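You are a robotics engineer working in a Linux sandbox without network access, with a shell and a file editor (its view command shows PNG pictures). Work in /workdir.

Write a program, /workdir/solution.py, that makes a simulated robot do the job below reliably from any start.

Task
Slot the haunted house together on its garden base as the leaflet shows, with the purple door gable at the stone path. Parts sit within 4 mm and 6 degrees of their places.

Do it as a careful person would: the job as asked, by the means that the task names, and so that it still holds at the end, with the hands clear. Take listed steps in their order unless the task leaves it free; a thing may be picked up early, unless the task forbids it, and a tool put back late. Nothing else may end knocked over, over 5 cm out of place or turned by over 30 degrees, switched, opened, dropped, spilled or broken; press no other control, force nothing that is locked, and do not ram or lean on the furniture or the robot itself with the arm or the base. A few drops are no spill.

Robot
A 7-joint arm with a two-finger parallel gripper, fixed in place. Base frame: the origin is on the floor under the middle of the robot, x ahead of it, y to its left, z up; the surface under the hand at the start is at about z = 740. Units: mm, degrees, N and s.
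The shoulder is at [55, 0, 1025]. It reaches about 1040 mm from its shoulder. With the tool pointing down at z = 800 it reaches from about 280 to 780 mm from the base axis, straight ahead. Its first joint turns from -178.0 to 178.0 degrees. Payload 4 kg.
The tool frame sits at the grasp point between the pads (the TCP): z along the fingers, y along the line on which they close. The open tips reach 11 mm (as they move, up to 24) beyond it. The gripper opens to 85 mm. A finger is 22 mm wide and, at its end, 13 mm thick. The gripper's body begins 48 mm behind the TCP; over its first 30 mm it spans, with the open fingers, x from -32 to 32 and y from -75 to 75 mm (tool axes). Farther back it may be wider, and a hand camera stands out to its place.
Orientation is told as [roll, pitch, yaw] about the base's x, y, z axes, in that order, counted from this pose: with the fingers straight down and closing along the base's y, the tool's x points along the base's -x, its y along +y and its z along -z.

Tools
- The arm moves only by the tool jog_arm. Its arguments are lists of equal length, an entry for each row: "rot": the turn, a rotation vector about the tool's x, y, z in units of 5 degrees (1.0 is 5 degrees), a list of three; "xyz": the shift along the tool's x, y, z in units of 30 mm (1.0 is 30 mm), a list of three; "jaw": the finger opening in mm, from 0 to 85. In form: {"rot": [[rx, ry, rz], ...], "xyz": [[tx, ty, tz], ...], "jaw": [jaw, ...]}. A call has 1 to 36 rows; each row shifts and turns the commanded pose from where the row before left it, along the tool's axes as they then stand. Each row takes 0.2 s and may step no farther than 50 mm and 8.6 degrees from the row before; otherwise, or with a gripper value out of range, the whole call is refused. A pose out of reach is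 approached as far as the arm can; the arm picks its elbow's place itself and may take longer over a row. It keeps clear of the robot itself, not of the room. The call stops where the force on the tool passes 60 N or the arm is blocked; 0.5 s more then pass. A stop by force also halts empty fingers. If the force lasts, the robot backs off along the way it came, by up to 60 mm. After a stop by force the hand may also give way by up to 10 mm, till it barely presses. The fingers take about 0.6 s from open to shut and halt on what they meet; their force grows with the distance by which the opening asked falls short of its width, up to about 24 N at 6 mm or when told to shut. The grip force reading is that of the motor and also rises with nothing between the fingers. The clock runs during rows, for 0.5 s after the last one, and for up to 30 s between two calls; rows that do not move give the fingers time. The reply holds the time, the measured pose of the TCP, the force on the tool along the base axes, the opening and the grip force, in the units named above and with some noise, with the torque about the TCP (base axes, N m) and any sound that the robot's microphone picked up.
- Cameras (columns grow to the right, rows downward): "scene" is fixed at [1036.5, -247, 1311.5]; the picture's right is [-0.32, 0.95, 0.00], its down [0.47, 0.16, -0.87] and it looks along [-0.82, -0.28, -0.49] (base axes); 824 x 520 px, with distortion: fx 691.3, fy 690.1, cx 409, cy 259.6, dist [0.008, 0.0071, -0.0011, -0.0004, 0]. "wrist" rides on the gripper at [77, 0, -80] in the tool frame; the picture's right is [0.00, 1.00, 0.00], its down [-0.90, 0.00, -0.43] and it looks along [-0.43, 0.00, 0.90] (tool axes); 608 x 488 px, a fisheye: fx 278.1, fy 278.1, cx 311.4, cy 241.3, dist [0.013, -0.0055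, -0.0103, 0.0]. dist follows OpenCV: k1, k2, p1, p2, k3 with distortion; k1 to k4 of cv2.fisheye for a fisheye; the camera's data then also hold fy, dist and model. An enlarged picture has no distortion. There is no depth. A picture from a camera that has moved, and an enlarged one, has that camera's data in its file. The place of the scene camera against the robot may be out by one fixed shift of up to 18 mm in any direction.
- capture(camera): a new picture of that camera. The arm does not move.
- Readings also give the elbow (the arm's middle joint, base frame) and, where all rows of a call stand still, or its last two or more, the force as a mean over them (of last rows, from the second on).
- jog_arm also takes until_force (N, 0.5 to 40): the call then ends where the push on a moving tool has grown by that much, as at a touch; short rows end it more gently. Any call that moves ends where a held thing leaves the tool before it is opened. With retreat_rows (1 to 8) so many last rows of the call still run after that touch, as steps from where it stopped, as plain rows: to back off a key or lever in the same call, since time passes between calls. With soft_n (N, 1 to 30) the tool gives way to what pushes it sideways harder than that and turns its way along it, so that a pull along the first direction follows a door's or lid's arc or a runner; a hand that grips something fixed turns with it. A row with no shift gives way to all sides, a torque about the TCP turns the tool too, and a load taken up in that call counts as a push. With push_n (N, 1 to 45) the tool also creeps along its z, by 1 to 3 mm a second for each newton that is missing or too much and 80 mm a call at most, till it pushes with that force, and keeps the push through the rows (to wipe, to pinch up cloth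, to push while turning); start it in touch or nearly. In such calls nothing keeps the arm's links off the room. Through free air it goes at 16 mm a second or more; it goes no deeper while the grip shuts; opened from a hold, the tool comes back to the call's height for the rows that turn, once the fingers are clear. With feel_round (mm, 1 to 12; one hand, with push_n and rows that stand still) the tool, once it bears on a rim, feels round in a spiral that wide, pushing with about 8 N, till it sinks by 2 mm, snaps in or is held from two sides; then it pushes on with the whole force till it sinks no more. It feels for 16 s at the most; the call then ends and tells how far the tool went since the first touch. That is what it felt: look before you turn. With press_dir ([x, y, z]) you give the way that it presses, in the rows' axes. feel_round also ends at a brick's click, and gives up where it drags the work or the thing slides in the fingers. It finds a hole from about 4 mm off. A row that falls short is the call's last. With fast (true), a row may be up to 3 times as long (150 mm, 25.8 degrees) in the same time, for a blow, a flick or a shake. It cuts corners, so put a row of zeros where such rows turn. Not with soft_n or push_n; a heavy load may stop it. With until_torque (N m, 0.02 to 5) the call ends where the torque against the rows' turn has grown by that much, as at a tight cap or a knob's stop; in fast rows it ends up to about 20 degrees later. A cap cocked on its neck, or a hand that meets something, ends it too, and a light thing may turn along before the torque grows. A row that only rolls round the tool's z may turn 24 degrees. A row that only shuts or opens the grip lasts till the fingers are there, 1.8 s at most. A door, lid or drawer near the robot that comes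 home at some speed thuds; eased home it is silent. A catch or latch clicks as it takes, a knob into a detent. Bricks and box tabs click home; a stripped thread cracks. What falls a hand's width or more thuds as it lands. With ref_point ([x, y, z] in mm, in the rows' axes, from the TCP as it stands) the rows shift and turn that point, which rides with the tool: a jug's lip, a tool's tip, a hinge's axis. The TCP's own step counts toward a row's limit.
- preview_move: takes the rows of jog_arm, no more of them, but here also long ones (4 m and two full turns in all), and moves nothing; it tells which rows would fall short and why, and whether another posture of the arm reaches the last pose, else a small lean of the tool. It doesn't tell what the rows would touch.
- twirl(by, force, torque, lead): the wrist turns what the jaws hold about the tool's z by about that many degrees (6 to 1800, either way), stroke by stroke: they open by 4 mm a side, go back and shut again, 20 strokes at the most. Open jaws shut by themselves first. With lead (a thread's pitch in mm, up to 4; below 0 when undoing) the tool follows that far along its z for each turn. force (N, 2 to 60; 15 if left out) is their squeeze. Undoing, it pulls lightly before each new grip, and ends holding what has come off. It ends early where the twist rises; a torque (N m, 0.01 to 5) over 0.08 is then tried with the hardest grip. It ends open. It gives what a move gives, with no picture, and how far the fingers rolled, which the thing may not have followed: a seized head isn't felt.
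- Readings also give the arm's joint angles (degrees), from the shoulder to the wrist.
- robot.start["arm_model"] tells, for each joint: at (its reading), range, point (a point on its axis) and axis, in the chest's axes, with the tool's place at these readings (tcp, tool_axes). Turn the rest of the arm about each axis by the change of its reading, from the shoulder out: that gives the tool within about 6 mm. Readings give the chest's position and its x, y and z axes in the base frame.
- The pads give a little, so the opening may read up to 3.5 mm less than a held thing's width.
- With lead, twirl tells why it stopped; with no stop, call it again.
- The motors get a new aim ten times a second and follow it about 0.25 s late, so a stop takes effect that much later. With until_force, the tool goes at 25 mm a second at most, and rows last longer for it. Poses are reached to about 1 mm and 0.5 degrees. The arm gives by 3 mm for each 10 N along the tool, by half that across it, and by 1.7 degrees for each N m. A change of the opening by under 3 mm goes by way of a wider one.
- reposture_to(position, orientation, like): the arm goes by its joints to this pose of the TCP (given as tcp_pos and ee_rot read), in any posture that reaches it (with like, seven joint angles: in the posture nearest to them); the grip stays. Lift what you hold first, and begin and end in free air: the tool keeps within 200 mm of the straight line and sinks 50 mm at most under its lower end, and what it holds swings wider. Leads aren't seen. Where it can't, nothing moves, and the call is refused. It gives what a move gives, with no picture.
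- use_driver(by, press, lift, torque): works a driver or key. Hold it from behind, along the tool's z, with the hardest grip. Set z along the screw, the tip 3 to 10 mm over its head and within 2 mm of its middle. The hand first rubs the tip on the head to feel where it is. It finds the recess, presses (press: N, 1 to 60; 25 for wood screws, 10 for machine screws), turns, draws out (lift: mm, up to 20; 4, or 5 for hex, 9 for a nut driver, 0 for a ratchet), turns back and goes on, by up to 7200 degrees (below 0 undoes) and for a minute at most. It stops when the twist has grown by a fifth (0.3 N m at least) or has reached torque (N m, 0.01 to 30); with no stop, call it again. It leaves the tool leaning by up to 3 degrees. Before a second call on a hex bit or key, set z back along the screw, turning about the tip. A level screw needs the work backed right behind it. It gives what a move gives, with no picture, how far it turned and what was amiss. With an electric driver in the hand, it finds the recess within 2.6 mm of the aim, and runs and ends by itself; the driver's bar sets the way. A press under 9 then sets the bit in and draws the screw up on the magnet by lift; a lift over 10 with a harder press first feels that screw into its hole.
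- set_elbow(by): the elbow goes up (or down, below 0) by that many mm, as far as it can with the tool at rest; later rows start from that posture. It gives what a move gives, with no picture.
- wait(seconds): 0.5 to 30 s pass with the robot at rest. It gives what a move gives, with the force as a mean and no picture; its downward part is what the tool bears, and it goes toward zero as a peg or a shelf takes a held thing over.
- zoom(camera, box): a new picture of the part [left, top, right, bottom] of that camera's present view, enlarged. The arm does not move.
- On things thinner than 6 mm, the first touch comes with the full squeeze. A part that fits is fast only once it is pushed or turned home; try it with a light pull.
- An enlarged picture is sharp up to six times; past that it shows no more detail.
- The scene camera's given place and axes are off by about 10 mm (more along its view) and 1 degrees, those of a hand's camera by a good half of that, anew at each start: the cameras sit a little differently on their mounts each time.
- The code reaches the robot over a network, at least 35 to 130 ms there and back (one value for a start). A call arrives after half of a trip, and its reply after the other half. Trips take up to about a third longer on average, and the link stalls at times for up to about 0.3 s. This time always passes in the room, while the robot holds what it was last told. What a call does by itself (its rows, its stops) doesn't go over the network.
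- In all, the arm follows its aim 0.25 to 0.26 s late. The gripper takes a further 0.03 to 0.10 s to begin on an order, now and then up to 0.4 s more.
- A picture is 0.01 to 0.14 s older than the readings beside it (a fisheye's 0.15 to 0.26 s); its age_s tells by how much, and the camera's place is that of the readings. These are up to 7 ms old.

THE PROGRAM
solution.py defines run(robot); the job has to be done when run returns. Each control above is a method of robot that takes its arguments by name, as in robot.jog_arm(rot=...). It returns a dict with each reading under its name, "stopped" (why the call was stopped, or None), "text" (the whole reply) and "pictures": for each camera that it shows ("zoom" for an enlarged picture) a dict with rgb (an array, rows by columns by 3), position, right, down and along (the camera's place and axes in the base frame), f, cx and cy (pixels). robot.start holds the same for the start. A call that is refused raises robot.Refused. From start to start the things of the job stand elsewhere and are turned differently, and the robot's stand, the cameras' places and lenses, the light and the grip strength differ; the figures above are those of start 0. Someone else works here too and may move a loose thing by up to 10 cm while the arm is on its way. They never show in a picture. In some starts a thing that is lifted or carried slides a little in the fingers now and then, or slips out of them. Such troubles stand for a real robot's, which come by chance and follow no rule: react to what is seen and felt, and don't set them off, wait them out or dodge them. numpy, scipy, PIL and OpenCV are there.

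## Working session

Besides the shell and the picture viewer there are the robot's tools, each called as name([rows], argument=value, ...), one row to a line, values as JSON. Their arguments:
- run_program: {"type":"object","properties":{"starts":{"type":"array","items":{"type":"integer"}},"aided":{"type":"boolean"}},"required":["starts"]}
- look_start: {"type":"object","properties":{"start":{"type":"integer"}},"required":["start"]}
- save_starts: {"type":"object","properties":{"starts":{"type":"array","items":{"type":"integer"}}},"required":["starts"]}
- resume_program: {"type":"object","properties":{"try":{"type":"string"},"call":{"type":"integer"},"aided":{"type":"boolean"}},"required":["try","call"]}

Start 0 reads:
t: 0.0
tcp_pos: [38.8, -443.6, 1022.4]
ee_rot: [0.0, 0.0, 0.0]
contact_force: [0.2, -0.5, -0.4]
ft_torque: [-0.03, 0.03, -0.02]
opening: 85.3
gripper_force: 0.0
joint angles: [-92.7, 19.8, 0.2, 86.6, -0.1, 73.6, -87.0]
elbow: [49.5, -143.2, 1420.6]
chest position: [0.1, -0.0, 1024.9]
chest axes: [[1.0, 0.0, 0.0], [0.0, 1.0, 0.0], [0.0, 0.0, 1.0]]
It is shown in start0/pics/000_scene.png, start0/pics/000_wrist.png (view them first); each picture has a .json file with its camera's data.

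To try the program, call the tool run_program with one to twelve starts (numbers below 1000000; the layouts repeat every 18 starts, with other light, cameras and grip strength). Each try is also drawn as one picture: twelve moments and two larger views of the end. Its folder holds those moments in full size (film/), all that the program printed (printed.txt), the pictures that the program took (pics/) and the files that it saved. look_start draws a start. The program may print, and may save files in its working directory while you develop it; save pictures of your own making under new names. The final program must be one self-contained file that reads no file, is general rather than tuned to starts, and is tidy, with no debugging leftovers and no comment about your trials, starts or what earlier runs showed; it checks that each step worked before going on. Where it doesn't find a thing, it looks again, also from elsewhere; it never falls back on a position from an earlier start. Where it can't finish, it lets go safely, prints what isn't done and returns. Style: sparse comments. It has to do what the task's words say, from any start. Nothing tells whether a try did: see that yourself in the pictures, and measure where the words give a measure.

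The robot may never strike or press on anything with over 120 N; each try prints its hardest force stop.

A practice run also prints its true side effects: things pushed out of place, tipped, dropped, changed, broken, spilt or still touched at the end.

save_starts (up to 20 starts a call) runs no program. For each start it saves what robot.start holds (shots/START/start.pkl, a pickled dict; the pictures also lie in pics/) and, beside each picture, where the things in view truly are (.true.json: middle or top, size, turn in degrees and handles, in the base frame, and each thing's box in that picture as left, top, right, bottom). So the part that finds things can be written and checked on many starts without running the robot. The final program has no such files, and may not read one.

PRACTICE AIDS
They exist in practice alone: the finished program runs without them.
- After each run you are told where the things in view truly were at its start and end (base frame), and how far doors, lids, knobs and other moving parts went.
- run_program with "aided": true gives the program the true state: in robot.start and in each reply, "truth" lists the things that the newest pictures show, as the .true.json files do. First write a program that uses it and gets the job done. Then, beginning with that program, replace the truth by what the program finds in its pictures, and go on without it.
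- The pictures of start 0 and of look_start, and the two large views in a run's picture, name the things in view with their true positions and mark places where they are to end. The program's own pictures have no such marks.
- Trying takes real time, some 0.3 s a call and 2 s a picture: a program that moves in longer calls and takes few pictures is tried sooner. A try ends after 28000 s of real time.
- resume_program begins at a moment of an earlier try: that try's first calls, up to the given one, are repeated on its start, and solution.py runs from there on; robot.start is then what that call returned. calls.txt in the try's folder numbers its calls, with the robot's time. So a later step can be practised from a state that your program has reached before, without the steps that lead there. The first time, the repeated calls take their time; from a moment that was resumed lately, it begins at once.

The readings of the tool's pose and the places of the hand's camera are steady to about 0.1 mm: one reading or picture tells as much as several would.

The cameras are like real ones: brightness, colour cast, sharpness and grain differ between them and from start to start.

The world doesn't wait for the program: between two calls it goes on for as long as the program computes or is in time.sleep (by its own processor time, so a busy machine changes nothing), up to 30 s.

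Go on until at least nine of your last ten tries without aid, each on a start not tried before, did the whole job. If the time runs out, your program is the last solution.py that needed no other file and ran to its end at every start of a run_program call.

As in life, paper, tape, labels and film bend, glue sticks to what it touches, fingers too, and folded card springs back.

```bash
cd /workdir; ls -laR . | head -50; cat start0/pics/*.json; nproc; free -g; python3 -V; pip list 2>/dev/null
```

```text
.:
total 16
drwxr-xr-x  4 agent agent 4096 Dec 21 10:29 .
drwxr-xr-x 22 root  root  4096 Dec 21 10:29 ..
drwxr-xr-x  2 agent agent 4096 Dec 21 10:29 pics
drwxr-xr-x  3 agent agent 4096 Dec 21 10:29 start0

./pics:
total 8
drwxr-xr-x 2 agent agent 4096 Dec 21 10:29 .
drwxr-xr-x 4 agent agent 4096 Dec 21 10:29 ..

./start0:
total 12
drwxr-xr-x 3 agent agent 4096 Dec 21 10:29 .
drwxr-xr-x 4 agent agent 4096 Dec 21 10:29 ..
drwxr-xr-x 2 agent agent 4096 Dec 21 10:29 pics

./start0/pics:
total 988
drwxr-xr-x 2 agent agent   4096 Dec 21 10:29 .
drwxr-xr-x 3 agent agent   4096 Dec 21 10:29 ..
-rw-r--r-- 1 agent agent    275 Jan  1  1970 000_scene.json
-rw-r--r-- 1 agent agent 609933 Jan  1  1970 000_scene.png
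-rw-r--r-- 1 agent agent    266 Jan  1  1970 000_wrist.json
-rw-r--r-- 1 agent agent 384080 Jan  1  1970 000_wrist.png
{"position": [1036.5, -247.0, 1311.5], "right": [-0.3211, 0.947, 0.0], "down": [0.4656, 0.1579, -0.8708], "along": [-0.8246, -0.2796, -0.4917], "f": 691.3, "cx": 409.0, "cy": 259.6, "fy": 690.1, "dist": [0.008, 0.0071, -0.0011, -0.0004, 0], "model": "radial", "age_s": 0.027}{"position": [-37.1, -444.5, 1101.9], "right": [0.0008, 1.0, 0.0006], "down": [0.9018, -0.001, 0.4321], "along": [0.4321, 0.0002, -0.9018], "f": 278.1, "cx": 311.4, "cy": 241.3, "fy": 278.1, "dist": [0.013, -0.0055, -0.0103, 0.0], "model": "fisheye", "age_s": 0.201}2
               total        used        free      shared  buff/cache   available
Mem:               3           0           3           0           0           3
Swap:              0           0           0
Python 3.13.15
```

View /workdir/start0/pics/000_scene.png

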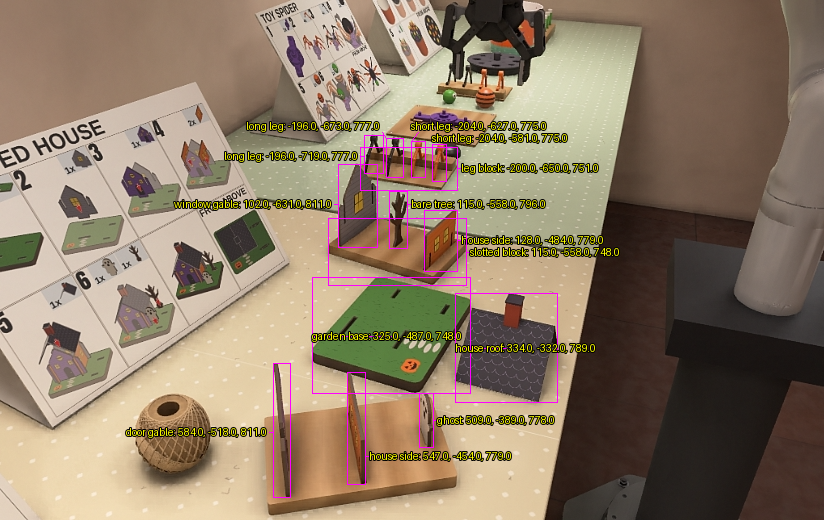

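View /workdir/start0/pics/000_wrist.png

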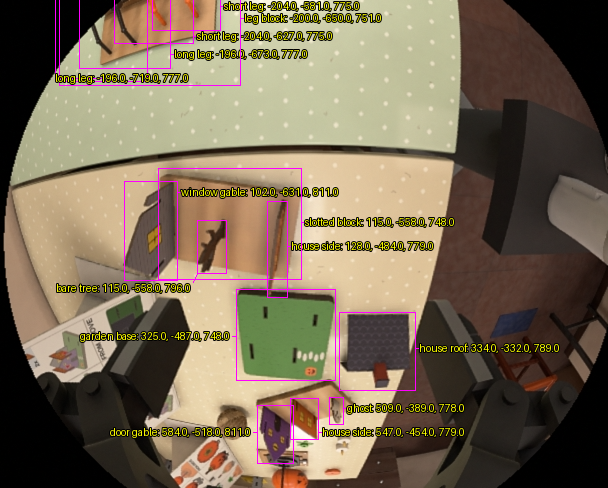

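save_starts(starts=[0,1,2,3,4,5,6,7,8,9,10,11,12,13,14,15,16,17])

```text
shots/0: start.pkl, pics/000_scene.true.json, pics/000_wrist.true.json
shots/1: start.pkl, pics/000_scene.true.json, pics/000_wrist.true.json
shots/2: start.pkl, pics/000_scene.true.json, pics/000_wrist.true.json
shots/3: start.pkl, pics/000_scene.true.json, pics/000_wrist.true.json
shots/4: start.pkl, pics/000_scene.true.json, pics/000_wrist.true.json
shots/5: start.pkl, pics/000_scene.true.json, pics/000_wrist.true.json
shots/6: start.pkl, pics/000_scene.true.json, pics/000_wrist.true.json
shots/7: start.pkl, pics/000_scene.true.json, pics/000_wrist.true.json
shots/8: start.pkl, pics/000_scene.true.json, pics/000_wrist.true.json
shots/9: start.pkl, pics/000_scene.true.json, pics/000_wrist.true.json
shots/10: start.pkl, pics/000_scene.true.json, pics/000_wrist.true.json
shots/11: start.pkl, pics/000_scene.true.json, pics/000_wrist.true.json
shots/12: start.pkl, pics/000_scene.true.json, pics/000_wrist.true.json
shots/13: start.pkl, pics/000_scene.true.json, pics/000_wrist.true.json
shots/14: start.pkl, pics/000_scene.true.json, pics/000_wrist.true.json
shots/15: start.pkl, pics/000_scene.true.json, pics/000_wrist.true.json
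shots/16: start.pkl, pics/000_scene.true.json, pics/000_wrist.true.json
shots/17: start.pkl, pics/000_scene.true.json, pics/000_wrist.true.json
```

look_start(start=1)

```text
t: 0.0
tcp_pos: [28.2, -459.0, 1018.6]
ee_rot: [0.0, 0.0, 0.0]
contact_force: [0.5, 0.0, 0.1]
ft_torque: [0.02, -0.05, 0.0]
opening: 85.3
gripper_force: 0.1
joint angles: [-93.2, 22.0, 1.3, 84.0, -0.5, 74.0, -85.4]
elbow: [47.5, -158.0, 1417.1]
chest position: [0.0, -0.1, 1024.8]
chest axes: [[1.0, 0.0, 0.0], [0.0, 1.0, 0.0], [0.0, 0.0, 1.0]]
pictures: runs/002_start1/pics/000_scene.png, runs/002_start1/pics/000_wrist.png
```

```bash
cd /workdir; cat shots/0/pics/000_scene.true.json; echo; cat shots/0/pics/000_wrist.true.json; echo; python3 -c "
import pickle
d=pickle.load(open('shots/0/start.pkl','rb'))
for k,v in d.items():
    if k=='pictures':
        for c,p in v.items(): print(c,{a:(b if a!='rgb' else b.shape) for a,b in p.items()})
    else: print(k,v)
import numpy,scipy,cv2,PIL
print(numpy.__version__,scipy.__version__,cv2.__version__,PIL.__version__)
"; ls -R runs; which gcc g++
```

```text
{"time_s": 0.0, "things": [{"name": "garden base", "centre": [325.0, -487.0, 748.0], "size": [200.0, 150.0, 16.0], "yaw": 175.0, "tilt": 0, "foot_top_z": [740.0, 756.0], "box": [312, 277, 470, 393]}, {"name": "door gable", "centre": [584.0, -518.0, 811.0], "size": [110.0, 4.0, 134.0], "yaw": -150.0, "tilt": 0, "foot_top_z": [744.0, 878.0], "box": [273, 363, 290, 497]}, {"name": "window gable", "centre": [102.0, -631.0, 811.0], "size": [110.0, 4.0, 134.0], "yaw": 170.0, "tilt": 0, "foot_top_z": [744.0, 878.0], "box": [338, 164, 377, 247]}, {"name": "bare tree", "centre": [115.0, -558.0, 796.0], "size": [52.0, 4.0, 104.0], "yaw": 170.0, "tilt": 0, "foot_top_z": [744.0, 848.0], "box": [389, 191, 407, 248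]}, {"name": "ghost", "centre": [509.0, -389.0, 778.0], "size": [46.0, 4.0, 67.0], "yaw": -150.0, "tilt": 0, "foot_top_z": [744.0, 811.0], "box": [419, 393, 433, 447]}, {"name": "house side", "centre": [547.0, -454.0, 779.0], "size": [102.0, 4.0, 70.0], "yaw": -150.0, "tilt": 0, "foot_top_z": [744.0, 814.0], "box": [347, 372, 365, 484]}, {"name": "house side", "centre": [128.0, -484.0, 779.0], "size": [102.0, 4.0, 70.0], "yaw": 170.0, "tilt": 0, "foot_top_z": [744.0, 814.0], "box": [424, 210, 457, 271]}, {"name": "house roof", "centre": [334.0, -332.0, 789.0], "size": [126.0, 104.0, 97.0], "yaw": 178.0, "tilt": 0, "foot_top_z": [740.0, 837.0], "box": [455, 293, 557, 402]}, {"name": "slotted block", "centre": [115.0, -558.0, 748.0], "size": [122.0, 190.0, 16.0], "yaw": 170.0, "tilt": 0, "foot_top_z": [740.0, 756.0], "box": [328, 218, 466, 285]}, {"name": "short leg", "centre": [-204.0, -581.0, 775.0], "size": [80.0, 12.0, 60.0], "yaw": 0.0, "tilt": 0, "foot_top_z": [745.0, 806.0], "box": [432, 144, 446, 181]}, {"name": "short leg", "centre": [-204.0, -627.0, 775.0], "size": [80.0, 12.0, 60.0], "yaw": 0.0, "tilt": 0, "foot_top_z": [745.0, 806.0], "box": [411, 141, 425, 177]}, {"name": "long leg", "centre": [-196.0, -673.0, 777.0], "size": [96.0, 12.0, 64.0], "yaw": 0.0, "tilt": 0, "foot_top_z": [745.0, 810.0], "box": [386, 138, 403, 177]}, {"name": "leg block", "centre": [-200.0, -650.0, 751.0], "size": [120.0, 184.0, 22.0], "yaw": 180.0, "tilt": 0, "foot_top_z": [740.0, 762.0], "box": [360, 147, 457, 190]}, {"name": "long leg", "centre": [-196.0, -719.0, 777.0], "size": [96.0, 12.0, 64.0], "yaw": 0.0, "tilt": 0, "foot_top_z": [745.0, 810.0], "box": [364, 135, 383, 173]}]}
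{"time_s": 0.0, "things": [{"name": "garden base", "centre": [325.0, -487.0, 748.0], "size": [200.0, 150.0, 16.0], "yaw": 175.0, "tilt": 0, "foot_top_z": [740.0, 756.0], "box": [236, 289, 335, 380]}, {"name": "door gable", "centre": [584.0, -518.0, 811.0], "size": [110.0, 4.0, 134.0], "yaw": -150.0, "tilt": 0, "foot_top_z": [744.0, 878.0], "box": [257, 405, 293, 463]}, {"name": "window gable", "centre": [102.0, -631.0, 811.0], "size": [110.0, 4.0, 134.0], "yaw": 170.0, "tilt": 0, "foot_top_z": [744.0, 878.0], "box": [124, 181, 177, 280]}, {"name": "bare tree", "centre": [115.0, -558.0, 796.0], "size": [52.0, 4.0, 104.0], "yaw": 170.0, "tilt": 0, "foot_top_z": [744.0, 848.0], "box": [197, 220, 226, 273]}, {"name": "ghost", "centre": [509.0, -389.0, 778.0], "size": [46.0, 4.0, 67.0], "yaw": -150.0, "tilt": 0, "foot_top_z": [744.0, 811.0], "box": [329, 397, 343, 424]}, {"name": "house side", "centre": [547.0, -454.0, 779.0], "size": [102.0, 4.0, 70.0], "yaw": -150.0, "tilt": 0, "foot_top_z": [744.0, 814.0], "box": [290, 398, 318, 439]}, {"name": "house side", "centre": [128.0, -484.0, 779.0], "size": [102.0, 4.0, 70.0], "yaw": 170.0, "tilt": 0, "foot_top_z": [744.0, 814.0], "box": [267, 201, 287, 297]}, {"name": "house roof", "centre": [334.0, -332.0, 789.0], "size": [126.0, 104.0, 97.0], "yaw": 178.0, "tilt": 0, "foot_top_z": [740.0, 837.0], "box": [339, 312, 415, 390]}, {"name": "slotted block", "centre": [115.0, -558.0, 748.0], "size": [122.0, 190.0, 16.0], "yaw": 170.0, "tilt": 0, "foot_top_z": [740.0, 756.0], "box": [158, 168, 301, 279]}, {"name": "short leg", "centre": [-204.0, -581.0, 775.0], "size": [80.0, 12.0, 60.0], "yaw": 0.0, "tilt": 0, "foot_top_z": [745.0, 806.0], "box": [152, -41, 220, 30]}, {"name": "short leg", "centre": [-204.0, -627.0, 775.0], "size": [80.0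, 12.0, 60.0], "yaw": 0.0, "tilt": 0, "foot_top_z": [745.0, 806.0], "box": [114, -35, 193, 43]}, {"name": "long leg", "centre": [-196.0, -673.0, 777.0], "size": [96.0, 12.0, 64.0], "yaw": 0.0, "tilt": 0, "foot_top_z": [745.0, 810.0], "box": [79, -28, 170, 68]}, {"name": "leg block", "centre": [-200.0, -650.0, 751.0], "size": [120.0, 184.0, 22.0], "yaw": 180.0, "tilt": 0, "foot_top_z": [740.0, 762.0], "box": [59, -49, 240, 85]}, {"name": "long leg", "centre": [-196.0, -719.0, 777.0], "size": [96.0, 12.0, 64.0], "yaw": 0.0, "tilt": 0, "foot_top_z": [745.0, 810.0], "box": [55, -20, 147, 81]}]}
stopped None
text t: 0.0
tcp_pos: [38.8, -443.6, 1022.4]
ee_rot: [0.0, 0.0, 0.0]
contact_force: [0.2, -0.5, -0.4]
ft_torque: [-0.03, 0.03, -0.02]
opening: 85.3
gripper_force: 0.0
joint angles: [-92.7, 19.8, 0.2, 86.6, -0.1, 73.6, -87.0]
elbow: [49.5, -143.2, 1420.6]
chest position: [0.1, -0.0, 1024.9]
chest axes: [[1.0, 0.0, 0.0], [0.0, 1.0, 0.0], [0.0, 0.0, 1.0]]
t 0.0
tcp_pos [38.8, -443.6, 1022.4]
ee_rot [0.0, 0.0, 0.0]
contact_force [0.2, -0.5, -0.4]
ft_torque [-0.03, 0.03, -0.02]
opening 85.3
gripper_force 0.0
joint angles [-92.7, 19.8, 0.2, 86.6, -0.1, 73.6, -87.0]
elbow [49.5, -143.2, 1420.6]
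chest position [0.1, -0.0, 1024.9]
chest axes [[1.0, 0.0, 0.0], [0.0, 1.0, 0.0], [0.0, 0.0, 1.0]]
scene {'position': array([1036.5, -247. , 1311.5]), 'right': array([-0.3211,  0.947 ,  0.    ]), 'down': array([ 0.4656,  0.1579, -0.8708]), 'along': array([-0.8246, -0.2796, -0.4917]), 'f': 691.3, 'cx': 409.0, 'cy': 259.6, 'fy': 690.1, 'dist': array([ 0.008 ,  0.0071, -0.0011, -0.0004,  0.    ]), 'model': 'radial', 'age_s': 0.027, 'rgb': (520, 824, 3)}
wrist {'position': array([ -37.1, -444.5, 1101.9]), 'right': array([8.e-04, 1.e+00, 6.e-04]), 'down': array([ 0.9018, -0.001 ,  0.4321]), 'along': array([ 4.321e-01,  2.000e-04, -9.018e-01]), 'f': 278.1, 'cx': 311.4, 'cy': 241.3, 'fy': 278.1, 'dist': array([ 0.013 , -0.0055, -0.0103,  0.    ]), 'model': 'fisheye', 'age_s': 0.201, 'rgb': (488, 608, 3)}
arm_model {'at': [-92.72, 19.78, 0.25, 86.59, -0.1, 73.63, -87.02], 'range': [[-175.0, 175.0], [-126.0, 126.0], [-175.0, 175.0], [2.0, 145.0], [-175.0, 175.0], [-117.0, 117.0], [-175.0, 175.0]], 'point': [[60.0, 0.0, -128.4], [54.6, 0.3, 0.0], [44.9, -70.6, 198.0], [47.9, -142.0, 395.9], [43.9, -342.1, 337.2], [38.8, -443.6, 307.3], [39.0, -443.6, 139.9]], 'axis': [[0.0, 0.0, 1.0], [0.9989, -0.0474, 0.0], [0.0161, 0.3381, -0.941], [0.9987, -0.0515, -0.0015], [0.0498, 0.9582, 0.2818], [0.9986, -0.052, 0.0003], [-0.0003, 0.0, 1.0]], 'slides': [False, False, False, False, False, False, False], 'tcp': [39.0, -443.6, -2.2], 'tool_axes': [[-1.0, 0.0, -0.0003], [0.0, 1.0, 0.0], [0.0003, 0.0, -1.0]]}
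2.3.5 1.16.1 4.12.0 12.3.0
runs:
002_start1

runs/002_start1:
pics

runs/002_start1/pics:
000_scene.json
000_scene.png
000_wrist.json
000_wrist.pngwhich: no gcc in (/usr/local/sbin:/usr/local/bin:/usr/sbin:/usr/bin:/sbin:/bin)
which: no g++ in (/usr/local/sbin:/usr/local/bin:/usr/sbin:/usr/bin:/sbin:/bin)
```

View /workdir/runs/002_start1/pics/000_scene.png

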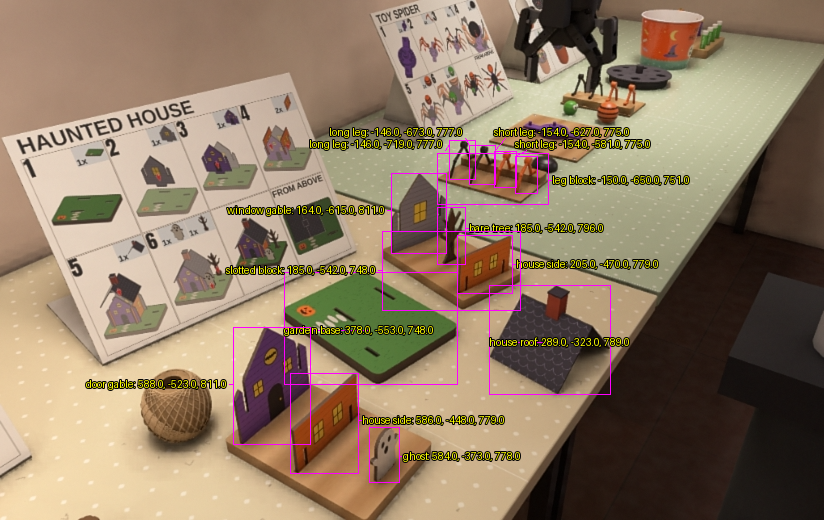

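View /workdir/shots/0/pics/000_scene.png

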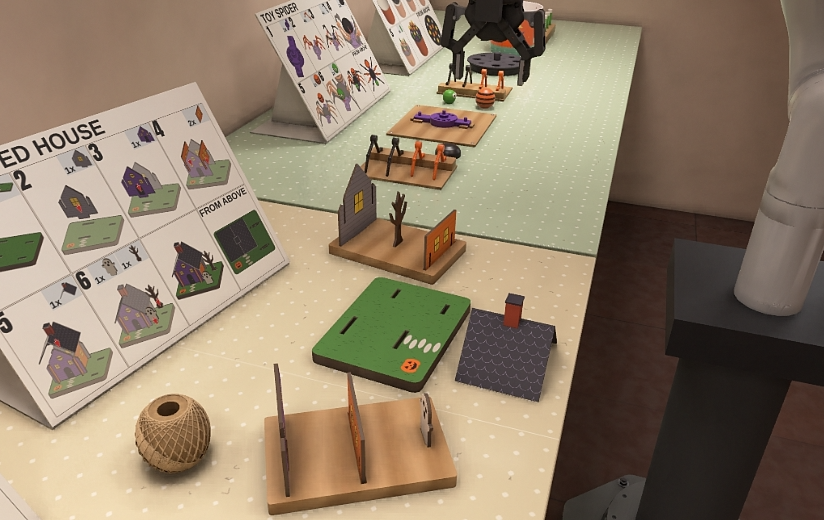

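```bash
cd /workdir; mkdir -p dev; cat > dev/survey.py <<'E'
import json,pickle,cv2,numpy as np
ims=[];ws=[]
for s in range(18):
    d=pickle.load(open(f'shots/{s}/start.pkl','rb'))
    th={}
    for c in('scene','wrist'):
        for t in json.load(open(f'shots/{s}/pics/000_{c}.true.json'))['things']:
            th[(t['name'],tuple(t['centre']))]=t
    print('start',s,d['tcp_pos'],d['ee_rot'],d['joint angles'],d['pictures']['scene']['position'],d['chest position'])
    for k,t in th.items():
        if 'leg' in k[0]: continue
        print('   ',t['name'],t['centre'],t['yaw'],t['size'],t['tilt'])
    ims.append(cv2.resize(d['pictures']['scene']['rgb'][...,::-1],(618,390)))
    ws.append(cv2.resize(d['pictures']['wrist']['rgb'][...,::-1],(608,488)))
for k in range(2):
    cv2.imwrite(f'dev/sv{k}.png',np.vstack([np.hstack(ims[9*k+3*i:9*k+3*i+3]) for i in range(3)]))
    cv2.imwrite(f'dev/wv{k}.png',np.vstack([np.hstack(ws[9*k+3*i:9*k+3*i+3]) for i in range(3)]))
E
python3 dev/survey.py
```

```text
start 0 [38.8, -443.6, 1022.4] [0.0, 0.0, 0.0] [-92.7, 19.8, 0.2, 86.6, -0.1, 73.6, -87.0] [1036.5 -247.  1311.5] [0.1, -0.0, 1024.9]
    garden base [325.0, -487.0, 748.0] 175.0 [200.0, 150.0, 16.0] 0
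    door gable [584.0, -518.0, 811.0] -150.0 [110.0, 4.0, 134.0] 0
    window gable [102.0, -631.0, 811.0] 170.0 [110.0, 4.0, 134.0] 0
    bare tree [115.0, -558.0, 796.0] 170.0 [52.0, 4.0, 104.0] 0
    ghost [509.0, -389.0, 778.0] -150.0 [46.0, 4.0, 67.0] 0
    house side [547.0, -454.0, 779.0] -150.0 [102.0, 4.0, 70.0] 0
    house side [128.0, -484.0, 779.0] 170.0 [102.0, 4.0, 70.0] 0
    house roof [334.0, -332.0, 789.0] 178.0 [126.0, 104.0, 97.0] 0
    slotted block [115.0, -558.0, 748.0] 170.0 [122.0, 190.0, 16.0] 0
start 1 [28.2, -459.0, 1018.6] [0.0, 0.0, 0.0] [-93.2, 22.0, 1.3, 84.0, -0.5, 74.0, -85.4] [ 994.4  -67.  1326.4] [0.0, -0.1, 1024.8]
    garden base [378.0, -553.0, 748.0] 79.0 [200.0, 150.0, 16.0] 0
    door gable [588.0, -523.0, 811.0] -179.0 [110.0, 4.0, 134.0] 0
    window gable [164.0, -615.0, 811.0] 164.0 [110.0, 4.0, 134.0] 0
    bare tree [185.0, -542.0, 796.0] 164.0 [52.0, 4.0, 104.0] 0
    ghost [584.0, -373.0, 778.0] -179.0 [46.0, 4.0, 67.0] 0
    house side [586.0, -448.0, 779.0] -179.0 [102.0, 4.0, 70.0] 0
    house side [205.0, -470.0, 779.0] 164.0 [102.0, 4.0, 70.0] 0
    house roof [289.0, -323.0, 789.0] -9.0 [126.0, 104.0, 97.0] 0
    slotted block [185.0, -542.0, 748.0] 164.0 [122.0, 190.0, 16.0] 0
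start 2 [27.8, -375.0, 1070.6] [0.0, 0.0, 0.0] [-94.9, 9.3, 0.2, 91.7, 0.0, 79.0, -84.9] [1167.3 -170.4 1625.4] [0.1, 0.0, 1024.8]
    garden base [276.0, -571.0, 748.0] 5.0 [200.0, 150.0, 16.0] 0
    door gable [480.0, -515.0, 811.0] 166.0 [110.0, 4.0, 134.0] 0
    window gable [64.0, -661.0, 811.0] -176.0 [110.0, 4.0, 134.0] 0
    bare tree [59.0, -587.0, 796.0] -176.0 [52.0, 4.0, 104.0] 0
    ghost [515.0, -369.0, 778.0] 166.0 [46.0, 4.0, 67.0] 0
    house side [498.0, -442.0, 779.0] 166.0 [102.0, 4.0, 70.0] 0
    house side [53.0, -512.0, 779.0] -176.0 [102.0, 4.0, 70.0] 0
    house roof [220.0, -356.0, 789.0] 117.0 [126.0, 104.0, 97.0] 0
    slotted block [59.0, -587.0, 748.0] -176.0 [122.0, 190.0, 16.0] 0
start 3 [361.6, -284.1, 1044.2] [0.0, 0.0, 0.0] [-38.4, 15.0, 6.6, 89.4, -1.8, 75.7, -134.7] [1043.5 -514.8 1395.7] [-0.1, -0.1, 1024.8]
    garden base [368.0, -567.0, 748.0] -178.0 [200.0, 150.0, 16.0] 0
    door gable [568.0, -529.0, 811.0] -179.0 [110.0, 4.0, 134.0] 0
    window gable [156.0, -523.0, 811.0] 179.0 [110.0, 4.0, 134.0] 0
    bare tree [157.0, -448.0, 796.0] 179.0 [52.0, 4.0, 104.0] 0
    ghost [565.0, -379.0, 778.0] -179.0 [46.0, 4.0, 67.0] 0
    house side [566.0, -454.0, 779.0] -179.0 [102.0, 4.0, 70.0] 0
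    house side [158.0, -373.0, 779.0] 179.0 [102.0, 4.0, 70.0] 0
    house roof [404.0, -391.0, 789.0] -26.0 [126.0, 104.0, 97.0] 0
    slotted block [157.0, -448.0, 748.0] 179.0 [122.0, 190.0, 16.0] 0
    slotted block [566.0, -454.0, 748.0] -179.0 [122.0, 190.0, 16.0] 0
start 4 [270.4, -372.1, 989.2] [0.0, 0.0, 0.0] [-60.1, 19.2, 0.8, 94.0, -0.3, 66.8, -119.0] [ 623.8 -241.8 1563.7] [-0.1, -0.0, 1025.0]
    garden base [219.0, -609.0, 748.0] -172.0 [200.0, 150.0, 16.0] 0
    door gable [441.0, -598.0, 811.0] -172.0 [110.0, 4.0, 134.0] 0
    window gable [14.0, -714.0, 811.0] 177.0 [110.0, 4.0, 134.0] 0
    bare tree [18.0, -639.0, 796.0] 177.0 [52.0, 4.0, 104.0] 0
    ghost [421.0, -449.0, 778.0] -172.0 [46.0, 4.0, 67.0] 0
    house side [431.0, -523.0, 779.0] -172.0 [102.0, 4.0, 70.0] 0
    house side [22.0, -565.0, 779.0] 177.0 [102.0, 4.0, 70.0] 0
    house roof [237.0, -435.0, 789.0] 18.0 [126.0, 104.0, 97.0] 0
    slotted block [431.0, -523.0, 748.0] -172.0 [122.0, 190.0, 16.0] 0
    slotted block [18.0, -639.0, 748.0] 177.0 [122.0, 190.0, 16.0] 0
    tea light [635.0, -450.0, 759.0] 0.0 [36.0, 36.0, 38.0] 0
start 5 [275.8, -324.0, 1040.9] [0.0, 0.0, 0.0] [-56.5, 11.9, 0.0, 93.9, 0.0, 74.1, -123.5] [1055.8 -395.8 1792.9] [0.0, 0.1, 1024.8]
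    garden base [221.0, -617.0, 748.0] -175.0 [200.0, 150.0, 16.0] 0
    door gable [420.0, -647.0, 811.0] 160.0 [110.0, 4.0, 134.0] 0
    window gable [16.0, -671.0, 811.0] -176.0 [110.0, 4.0, 134.0] 0
    bare tree [11.0, -597.0, 796.0] -176.0 [52.0, 4.0, 104.0] 0
    ghost [471.0, -506.0, 778.0] 160.0 [46.0, 4.0, 67.0] 0
    house side [445.0, -576.0, 779.0] 160.0 [102.0, 4.0, 70.0] 0
    house side [6.0, -522.0, 779.0] -176.0 [102.0, 4.0, 70.0] 0
    house roof [174.0, -435.0, 789.0] -119.0 [126.0, 104.0, 97.0] 0
    slotted block [445.0, -576.0, 748.0] 160.0 [122.0, 190.0, 16.0] 0
start 6 [422.5, -181.1, 1067.7] [0.0, 0.0, 0.0] [-3.2, 13.8, 30.6, 88.1, -7.1, 80.0, -145.7] [1074.8  400.4 1703.4] [0.1, 0.0, 1024.6]
    garden base [601.0, -369.0, 748.0] -132.0 [200.0, 150.0, 16.0] 0
    door gable [750.0, -231.0, 811.0] -132.0 [110.0, 4.0, 134.0] 0
    window gable [498.0, -551.0, 811.0] -133.0 [110.0, 4.0, 134.0] 0
    bare tree [443.0, -501.0, 796.0] -133.0 [52.0, 4.0, 104.0] 0
    ghost [639.0, -130.0, 778.0] -132.0 [46.0, 4.0, 67.0] 0
    house side [694.0, -180.0, 779.0] -132.0 [102.0, 4.0, 70.0] 0
    house side [387.0, -450.0, 779.0] -133.0 [102.0, 4.0, 70.0] 0
    house roof [486.0, -218.0, 789.0] 120.0 [126.0, 104.0, 97.0] 0
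    slotted block [694.0, -180.0, 748.0] -132.0 [122.0, 190.0, 16.0] 0
start 7 [215.5, -406.3, 1021.5] [0.0, 0.0, 0.0] [-68.8, 18.6, 0.7, 88.5, -0.2, 72.9, -110.5] [ 962.5 -296.2 1378.4] [-0.0, 0.0, 1024.9]
    garden base [315.0, -518.0, 748.0] -5.0 [200.0, 150.0, 16.0] 0
    door gable [541.0, -521.0, 811.0] 178.0 [110.0, 4.0, 134.0] 0
    window gable [124.0, -526.0, 811.0] -174.0 [110.0, 4.0, 134.0] 0
    bare tree [116.0, -451.0, 796.0] -174.0 [52.0, 4.0, 104.0] 0
    ghost [546.0, -371.0, 778.0] 178.0 [46.0, 4.0, 67.0] 0
    house side [543.0, -446.0, 779.0] 178.0 [102.0, 4.0, 70.0] 0
    house side [107.0, -377.0, 779.0] -174.0 [102.0, 4.0, 70.0] 0
    house roof [343.0, -332.0, 789.0] -154.0 [126.0, 104.0, 97.0] 0
    slotted block [116.0, -451.0, 748.0] -174.0 [122.0, 190.0, 16.0] 0
    leaflet [334.0, -748.0, 873.0] 175.0 [420.0, 193.0, 265.0] 0
    slotted block [543.0, -446.0, 748.0] 178.0 [122.0, 190.0, 16.0] 0
start 8 [197.2, -415.4, 1054.4] [0.0, 0.0, 0.0] [-71.3, 17.8, 0.8, 83.4, -0.3, 78.7, -107.8] [ 805.1 -312.9 1552.6] [-0.0, -0.0, 1024.8]
    garden base [310.0, -620.0, 748.0] 169.0 [200.0, 150.0, 16.0] 0
    door gable [500.0, -584.0, 811.0] 176.0 [110.0, 4.0, 134.0] 0
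    window gable [108.0, -604.0, 811.0] 179.0 [110.0, 4.0, 134.0] 0
    bare tree [109.0, -529.0, 796.0] 179.0 [52.0, 4.0, 104.0] 0
    ghost [509.0, -434.0, 778.0] 176.0 [46.0, 4.0, 67.0] 0
    house side [505.0, -509.0, 779.0] 176.0 [102.0, 4.0, 70.0] 0
    house side [110.0, -454.0, 779.0] 179.0 [102.0, 4.0, 70.0] 0
    house roof [315.0, -414.0, 789.0] 170.0 [126.0, 104.0, 97.0] 0
    slotted block [109.0, -529.0, 748.0] 179.0 [122.0, 190.0, 16.0] 0
    slotted block [505.0, -509.0, 748.0] 176.0 [122.0, 190.0, 16.0] 0
start 9 [459.5, -15.6, 1030.8] [0.0, 0.0, 0.0] [126.5, -51.4, 75.6, 95.1, 49.8, 97.9, 130.3] [ 978.3  246.3 1438.9] [-0.0, -0.1, 1024.8]
    garden base [574.0, -363.0, 748.0] -133.0 [200.0, 150.0, 16.0] 0
    door gable [718.0, -223.0, 811.0] -154.0 [110.0, 4.0, 134.0] 0
    window gable [466.0, -530.0, 811.0] -136.0 [110.0, 4.0, 134.0] 0
    bare tree [414.0, -476.0, 796.0] -136.0 [52.0, 4.0, 104.0] 0
    ghost [651.0, -89.0, 778.0] -154.0 [46.0, 4.0, 67.0] 0
    house side [685.0, -156.0, 779.0] -154.0 [102.0, 4.0, 70.0] 0
    house side [362.0, -422.0, 779.0] -136.0 [102.0, 4.0, 70.0] 0
    house roof [441.0, -245.0, 789.0] -67.0 [126.0, 104.0, 97.0] 0
    slotted block [685.0, -156.0, 748.0] -154.0 [122.0, 190.0, 16.0] 0
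    tea light [767.0, 60.0, 759.0] 45.0 [36.0, 36.0, 38.0] 0
start 10 [313.7, -336.3, 1076.1] [0.0, 0.0, 0.0] [-53.1, 15.2, 0.0, 83.1, 0.0, 81.7, -126.8] [-309.4 -387.  1552.4] [-0.0, 0.1, 1024.8]
    garden base [189.0, -659.0, 748.0] -91.0 [200.0, 150.0, 16.0] 0
    door gable [375.0, -615.0, 811.0] 151.0 [110.0, 4.0, 134.0] 0
    window gable [20.0, -620.0, 811.0] -177.0 [110.0, 4.0, 134.0] 0
    bare tree [16.0, -545.0, 796.0] -177.0 [52.0, 4.0, 104.0] 0
    ghost [447.0, -484.0, 778.0] 151.0 [46.0, 4.0, 67.0] 0
    house side [411.0, -550.0, 779.0] 151.0 [102.0, 4.0, 70.0] 0
    house side [12.0, -470.0, 779.0] -177.0 [102.0, 4.0, 70.0] 0
    house roof [209.0, -436.0, 789.0] 11.0 [126.0, 104.0, 97.0] 0
    slotted block [411.0, -550.0, 748.0] 151.0 [122.0, 190.0, 16.0] 0
start 11 [30.5, -458.8, 1002.0] [0.0, 0.0, 0.0] [-93.7, 22.7, 0.2, 86.2, -0.1, 71.2, -86.1] [ 915.6    6.1 1796.2] [-0.1, -0.1, 1024.9]
    garden base [318.0, -609.0, 748.0] -169.0 [200.0, 150.0, 16.0] 0
    door gable [510.0, -610.0, 811.0] 180.0 [110.0, 4.0, 134.0] 0
    window gable [127.0, -556.0, 811.0] -173.0 [110.0, 4.0, 134.0] 0
    bare tree [118.0, -482.0, 796.0] -173.0 [52.0, 4.0, 104.0] 0
    ghost [510.0, -460.0, 778.0] 180.0 [46.0, 4.0, 67.0] 0
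    house side [510.0, -535.0, 779.0] 180.0 [102.0, 4.0, 70.0] 0
    house side [109.0, -407.0, 779.0] -173.0 [102.0, 4.0, 70.0] 0
    house roof [517.0, -359.0, 789.0] -6.0 [126.0, 104.0, 97.0] 0
    slotted block [118.0, -482.0, 748.0] -173.0 [122.0, 190.0, 16.0] 0
start 12 [465.7, -279.7, 1050.5] [0.0, 0.0, 0.0] [-17.0, 26.8, 29.5, 73.3, -12.9, 83.1, -134.6] [-147.3 -223.8 1516.3] [-0.0, -0.2, 1024.8]
    garden base [314.0, -562.0, 748.0] -178.0 [200.0, 150.0, 16.0] 0
    door gable [564.0, -568.0, 811.0] -160.0 [110.0, 4.0, 134.0] 0
    window gable [116.0, -576.0, 811.0] 175.0 [110.0, 4.0, 134.0] 0
    bare tree [123.0, -501.0, 796.0] 175.0 [52.0, 4.0, 104.0] 0
    ghost [514.0, -427.0, 778.0] -160.0 [46.0, 4.0, 67.0] 0
    house side [539.0, -498.0, 779.0] -160.0 [102.0, 4.0, 70.0] 0
    house side [129.0, -427.0, 779.0] 175.0 [102.0, 4.0, 70.0] 0
    house roof [286.0, -397.0, 789.0] -170.0 [126.0, 104.0, 97.0] 0
    slotted block [539.0, -498.0, 748.0] -160.0 [122.0, 190.0, 16.0] 0
    tea light [735.0, -400.0, 759.0] 0.0 [36.0, 36.0, 38.0] 0
start 13 [39.6, -458.1, 1061.7] [0.0, 0.0, 0.0] [-76.2, 21.1, 24.8, 78.8, -8.8, 81.9, -79.3] [ 875.9 -131.6 1821.8] [-0.1, -0.0, 1024.7]
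    garden base [224.0, -608.0, 748.0] 174.0 [200.0, 150.0, 16.0] 0
    door gable [425.0, -582.0, 811.0] 175.0 [110.0, 4.0, 134.0] 0
    window gable [7.0, -584.0, 811.0] 177.0 [110.0, 4.0, 134.0] 0
    bare tree [11.0, -509.0, 796.0] 177.0 [52.0, 4.0, 104.0] 0
    ghost [439.0, -433.0, 778.0] 175.0 [46.0, 4.0, 67.0] 0
    house side [432.0, -508.0, 779.0] 175.0 [102.0, 4.0, 70.0] 0
    house side [15.0, -434.0, 779.0] 177.0 [102.0, 4.0, 70.0] 0
    house roof [199.0, -409.0, 789.0] -82.0 [126.0, 104.0, 97.0] 0
    slotted block [11.0, -509.0, 748.0] 177.0 [122.0, 190.0, 16.0] 0
start 14 [-107.2, -409.9, 1005.4] [0.0, 0.0, 0.0] [-111.2, 20.3, 1.7, 89.1, -0.6, 70.6, -67.1] [ 824.1 -182.4 1474. ] [0.2, -0.0, 1024.8]
    garden base [321.0, -604.0, 748.0] 97.0 [200.0, 150.0, 16.0] 0
    door gable [536.0, -565.0, 811.0] 172.0 [110.0, 4.0, 134.0] 0
    window gable [119.0, -618.0, 811.0] 179.0 [110.0, 4.0, 134.0] 0
    bare tree [120.0, -543.0, 796.0] 179.0 [52.0, 4.0, 104.0] 0
    ghost [557.0, -416.0, 778.0] 172.0 [46.0, 4.0, 67.0] 0
    house side [546.0, -491.0, 779.0] 172.0 [102.0, 4.0, 70.0] 0
    house side [122.0, -468.0, 779.0] 179.0 [102.0, 4.0, 70.0] 0
    house roof [364.0, -399.0, 789.0] -74.0 [126.0, 104.0, 97.0] 0
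    slotted block [120.0, -543.0, 748.0] 179.0 [122.0, 190.0, 16.0] 0
start 15 [196.6, -415.8, 1057.8] [0.0, 0.0, 0.0] [-71.6, 17.8, 0.5, 82.9, -0.2, 79.3, -107.8] [-334.2 -317.7 1352.3] [0.0, 0.1, 1024.9]
    garden base [262.0, -656.0, 748.0] -168.0 [200.0, 150.0, 16.0] 0
    door gable [522.0, -638.0, 811.0] -161.0 [110.0, 4.0, 134.0] 0
    window gable [50.0, -631.0, 811.0] 178.0 [110.0, 4.0, 134.0] 0
    bare tree [53.0, -557.0, 796.0] 178.0 [52.0, 4.0, 104.0] 0
    ghost [473.0, -496.0, 778.0] -161.0 [46.0, 4.0, 67.0] 0
    house side [498.0, -567.0, 779.0] -161.0 [102.0, 4.0, 70.0] 0
    house side [56.0, -482.0, 779.0] 178.0 [102.0, 4.0, 70.0] 0
    house roof [242.0, -446.0, 789.0] -19.0 [126.0, 104.0, 97.0] 0
    slotted block [53.0, -557.0, 748.0] 178.0 [122.0, 190.0, 16.0] 0
start 16 [214.3, -406.7, 1051.5] [0.0, 0.0, 0.0] [-69.2, 17.6, 0.3, 84.3, -0.1, 78.1, -110.5] [ 939.7 -215.5 1843.6] [0.1, 0.1, 1024.6]
    garden base [266.0, -669.0, 748.0] -170.0 [200.0, 150.0, 16.0] 0
    door gable [459.0, -625.0, 811.0] 159.0 [110.0, 4.0, 134.0] 0
    window gable [52.0, -687.0, 811.0] 180.0 [110.0, 4.0, 134.0] 0
    bare tree [52.0, -612.0, 796.0] 180.0 [52.0, 4.0, 104.0] 0
    ghost [512.0, -484.0, 778.0] 159.0 [46.0, 4.0, 67.0] 0
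    house side [485.0, -555.0, 779.0] 159.0 [102.0, 4.0, 70.0] 0
    house side [52.0, -537.0, 779.0] 180.0 [102.0, 4.0, 70.0] 0
    house roof [296.0, -475.0, 789.0] -164.0 [126.0, 104.0, 97.0] 0
    slotted block [52.0, -612.0, 748.0] 180.0 [122.0, 190.0, 16.0] 0
    slotted block [485.0, -555.0, 748.0] 159.0 [122.0, 190.0, 16.0] 0
start 17 [192.4, -417.6, 1059.6] [0.0, 0.0, 0.0] [-72.3, 17.8, 0.4, 82.5, -0.1, 79.7, -107.3] [-435.5 -445.8 1385.5] [-0.1, 0.0, 1024.8]
    garden base [204.0, -652.0, 748.0] 174.0 [200.0, 150.0, 16.0] 0
    door gable [408.0, -631.0, 811.0] 161.0 [110.0, 4.0, 134.0] 0
    window gable [19.0, -675.0, 811.0] -176.0 [110.0, 4.0, 134.0] 0
    bare tree [14.0, -600.0, 796.0] -176.0 [52.0, 4.0, 104.0] 0
    ghost [457.0, -490.0, 778.0] 161.0 [46.0, 4.0, 67.0] 0
    house side [432.0, -560.0, 779.0] 161.0 [102.0, 4.0, 70.0] 0
    house side [8.0, -525.0, 779.0] -176.0 [102.0, 4.0, 70.0] 0
    house roof [243.0, -455.0, 789.0] -157.0 [126.0, 104.0, 97.0] 0
    slotted block [14.0, -600.0, 748.0] -176.0 [122.0, 190.0, 16.0] 0
    slotted block [432.0, -560.0, 748.0] 161.0 [122.0, 190.0, 16.0] 0
```

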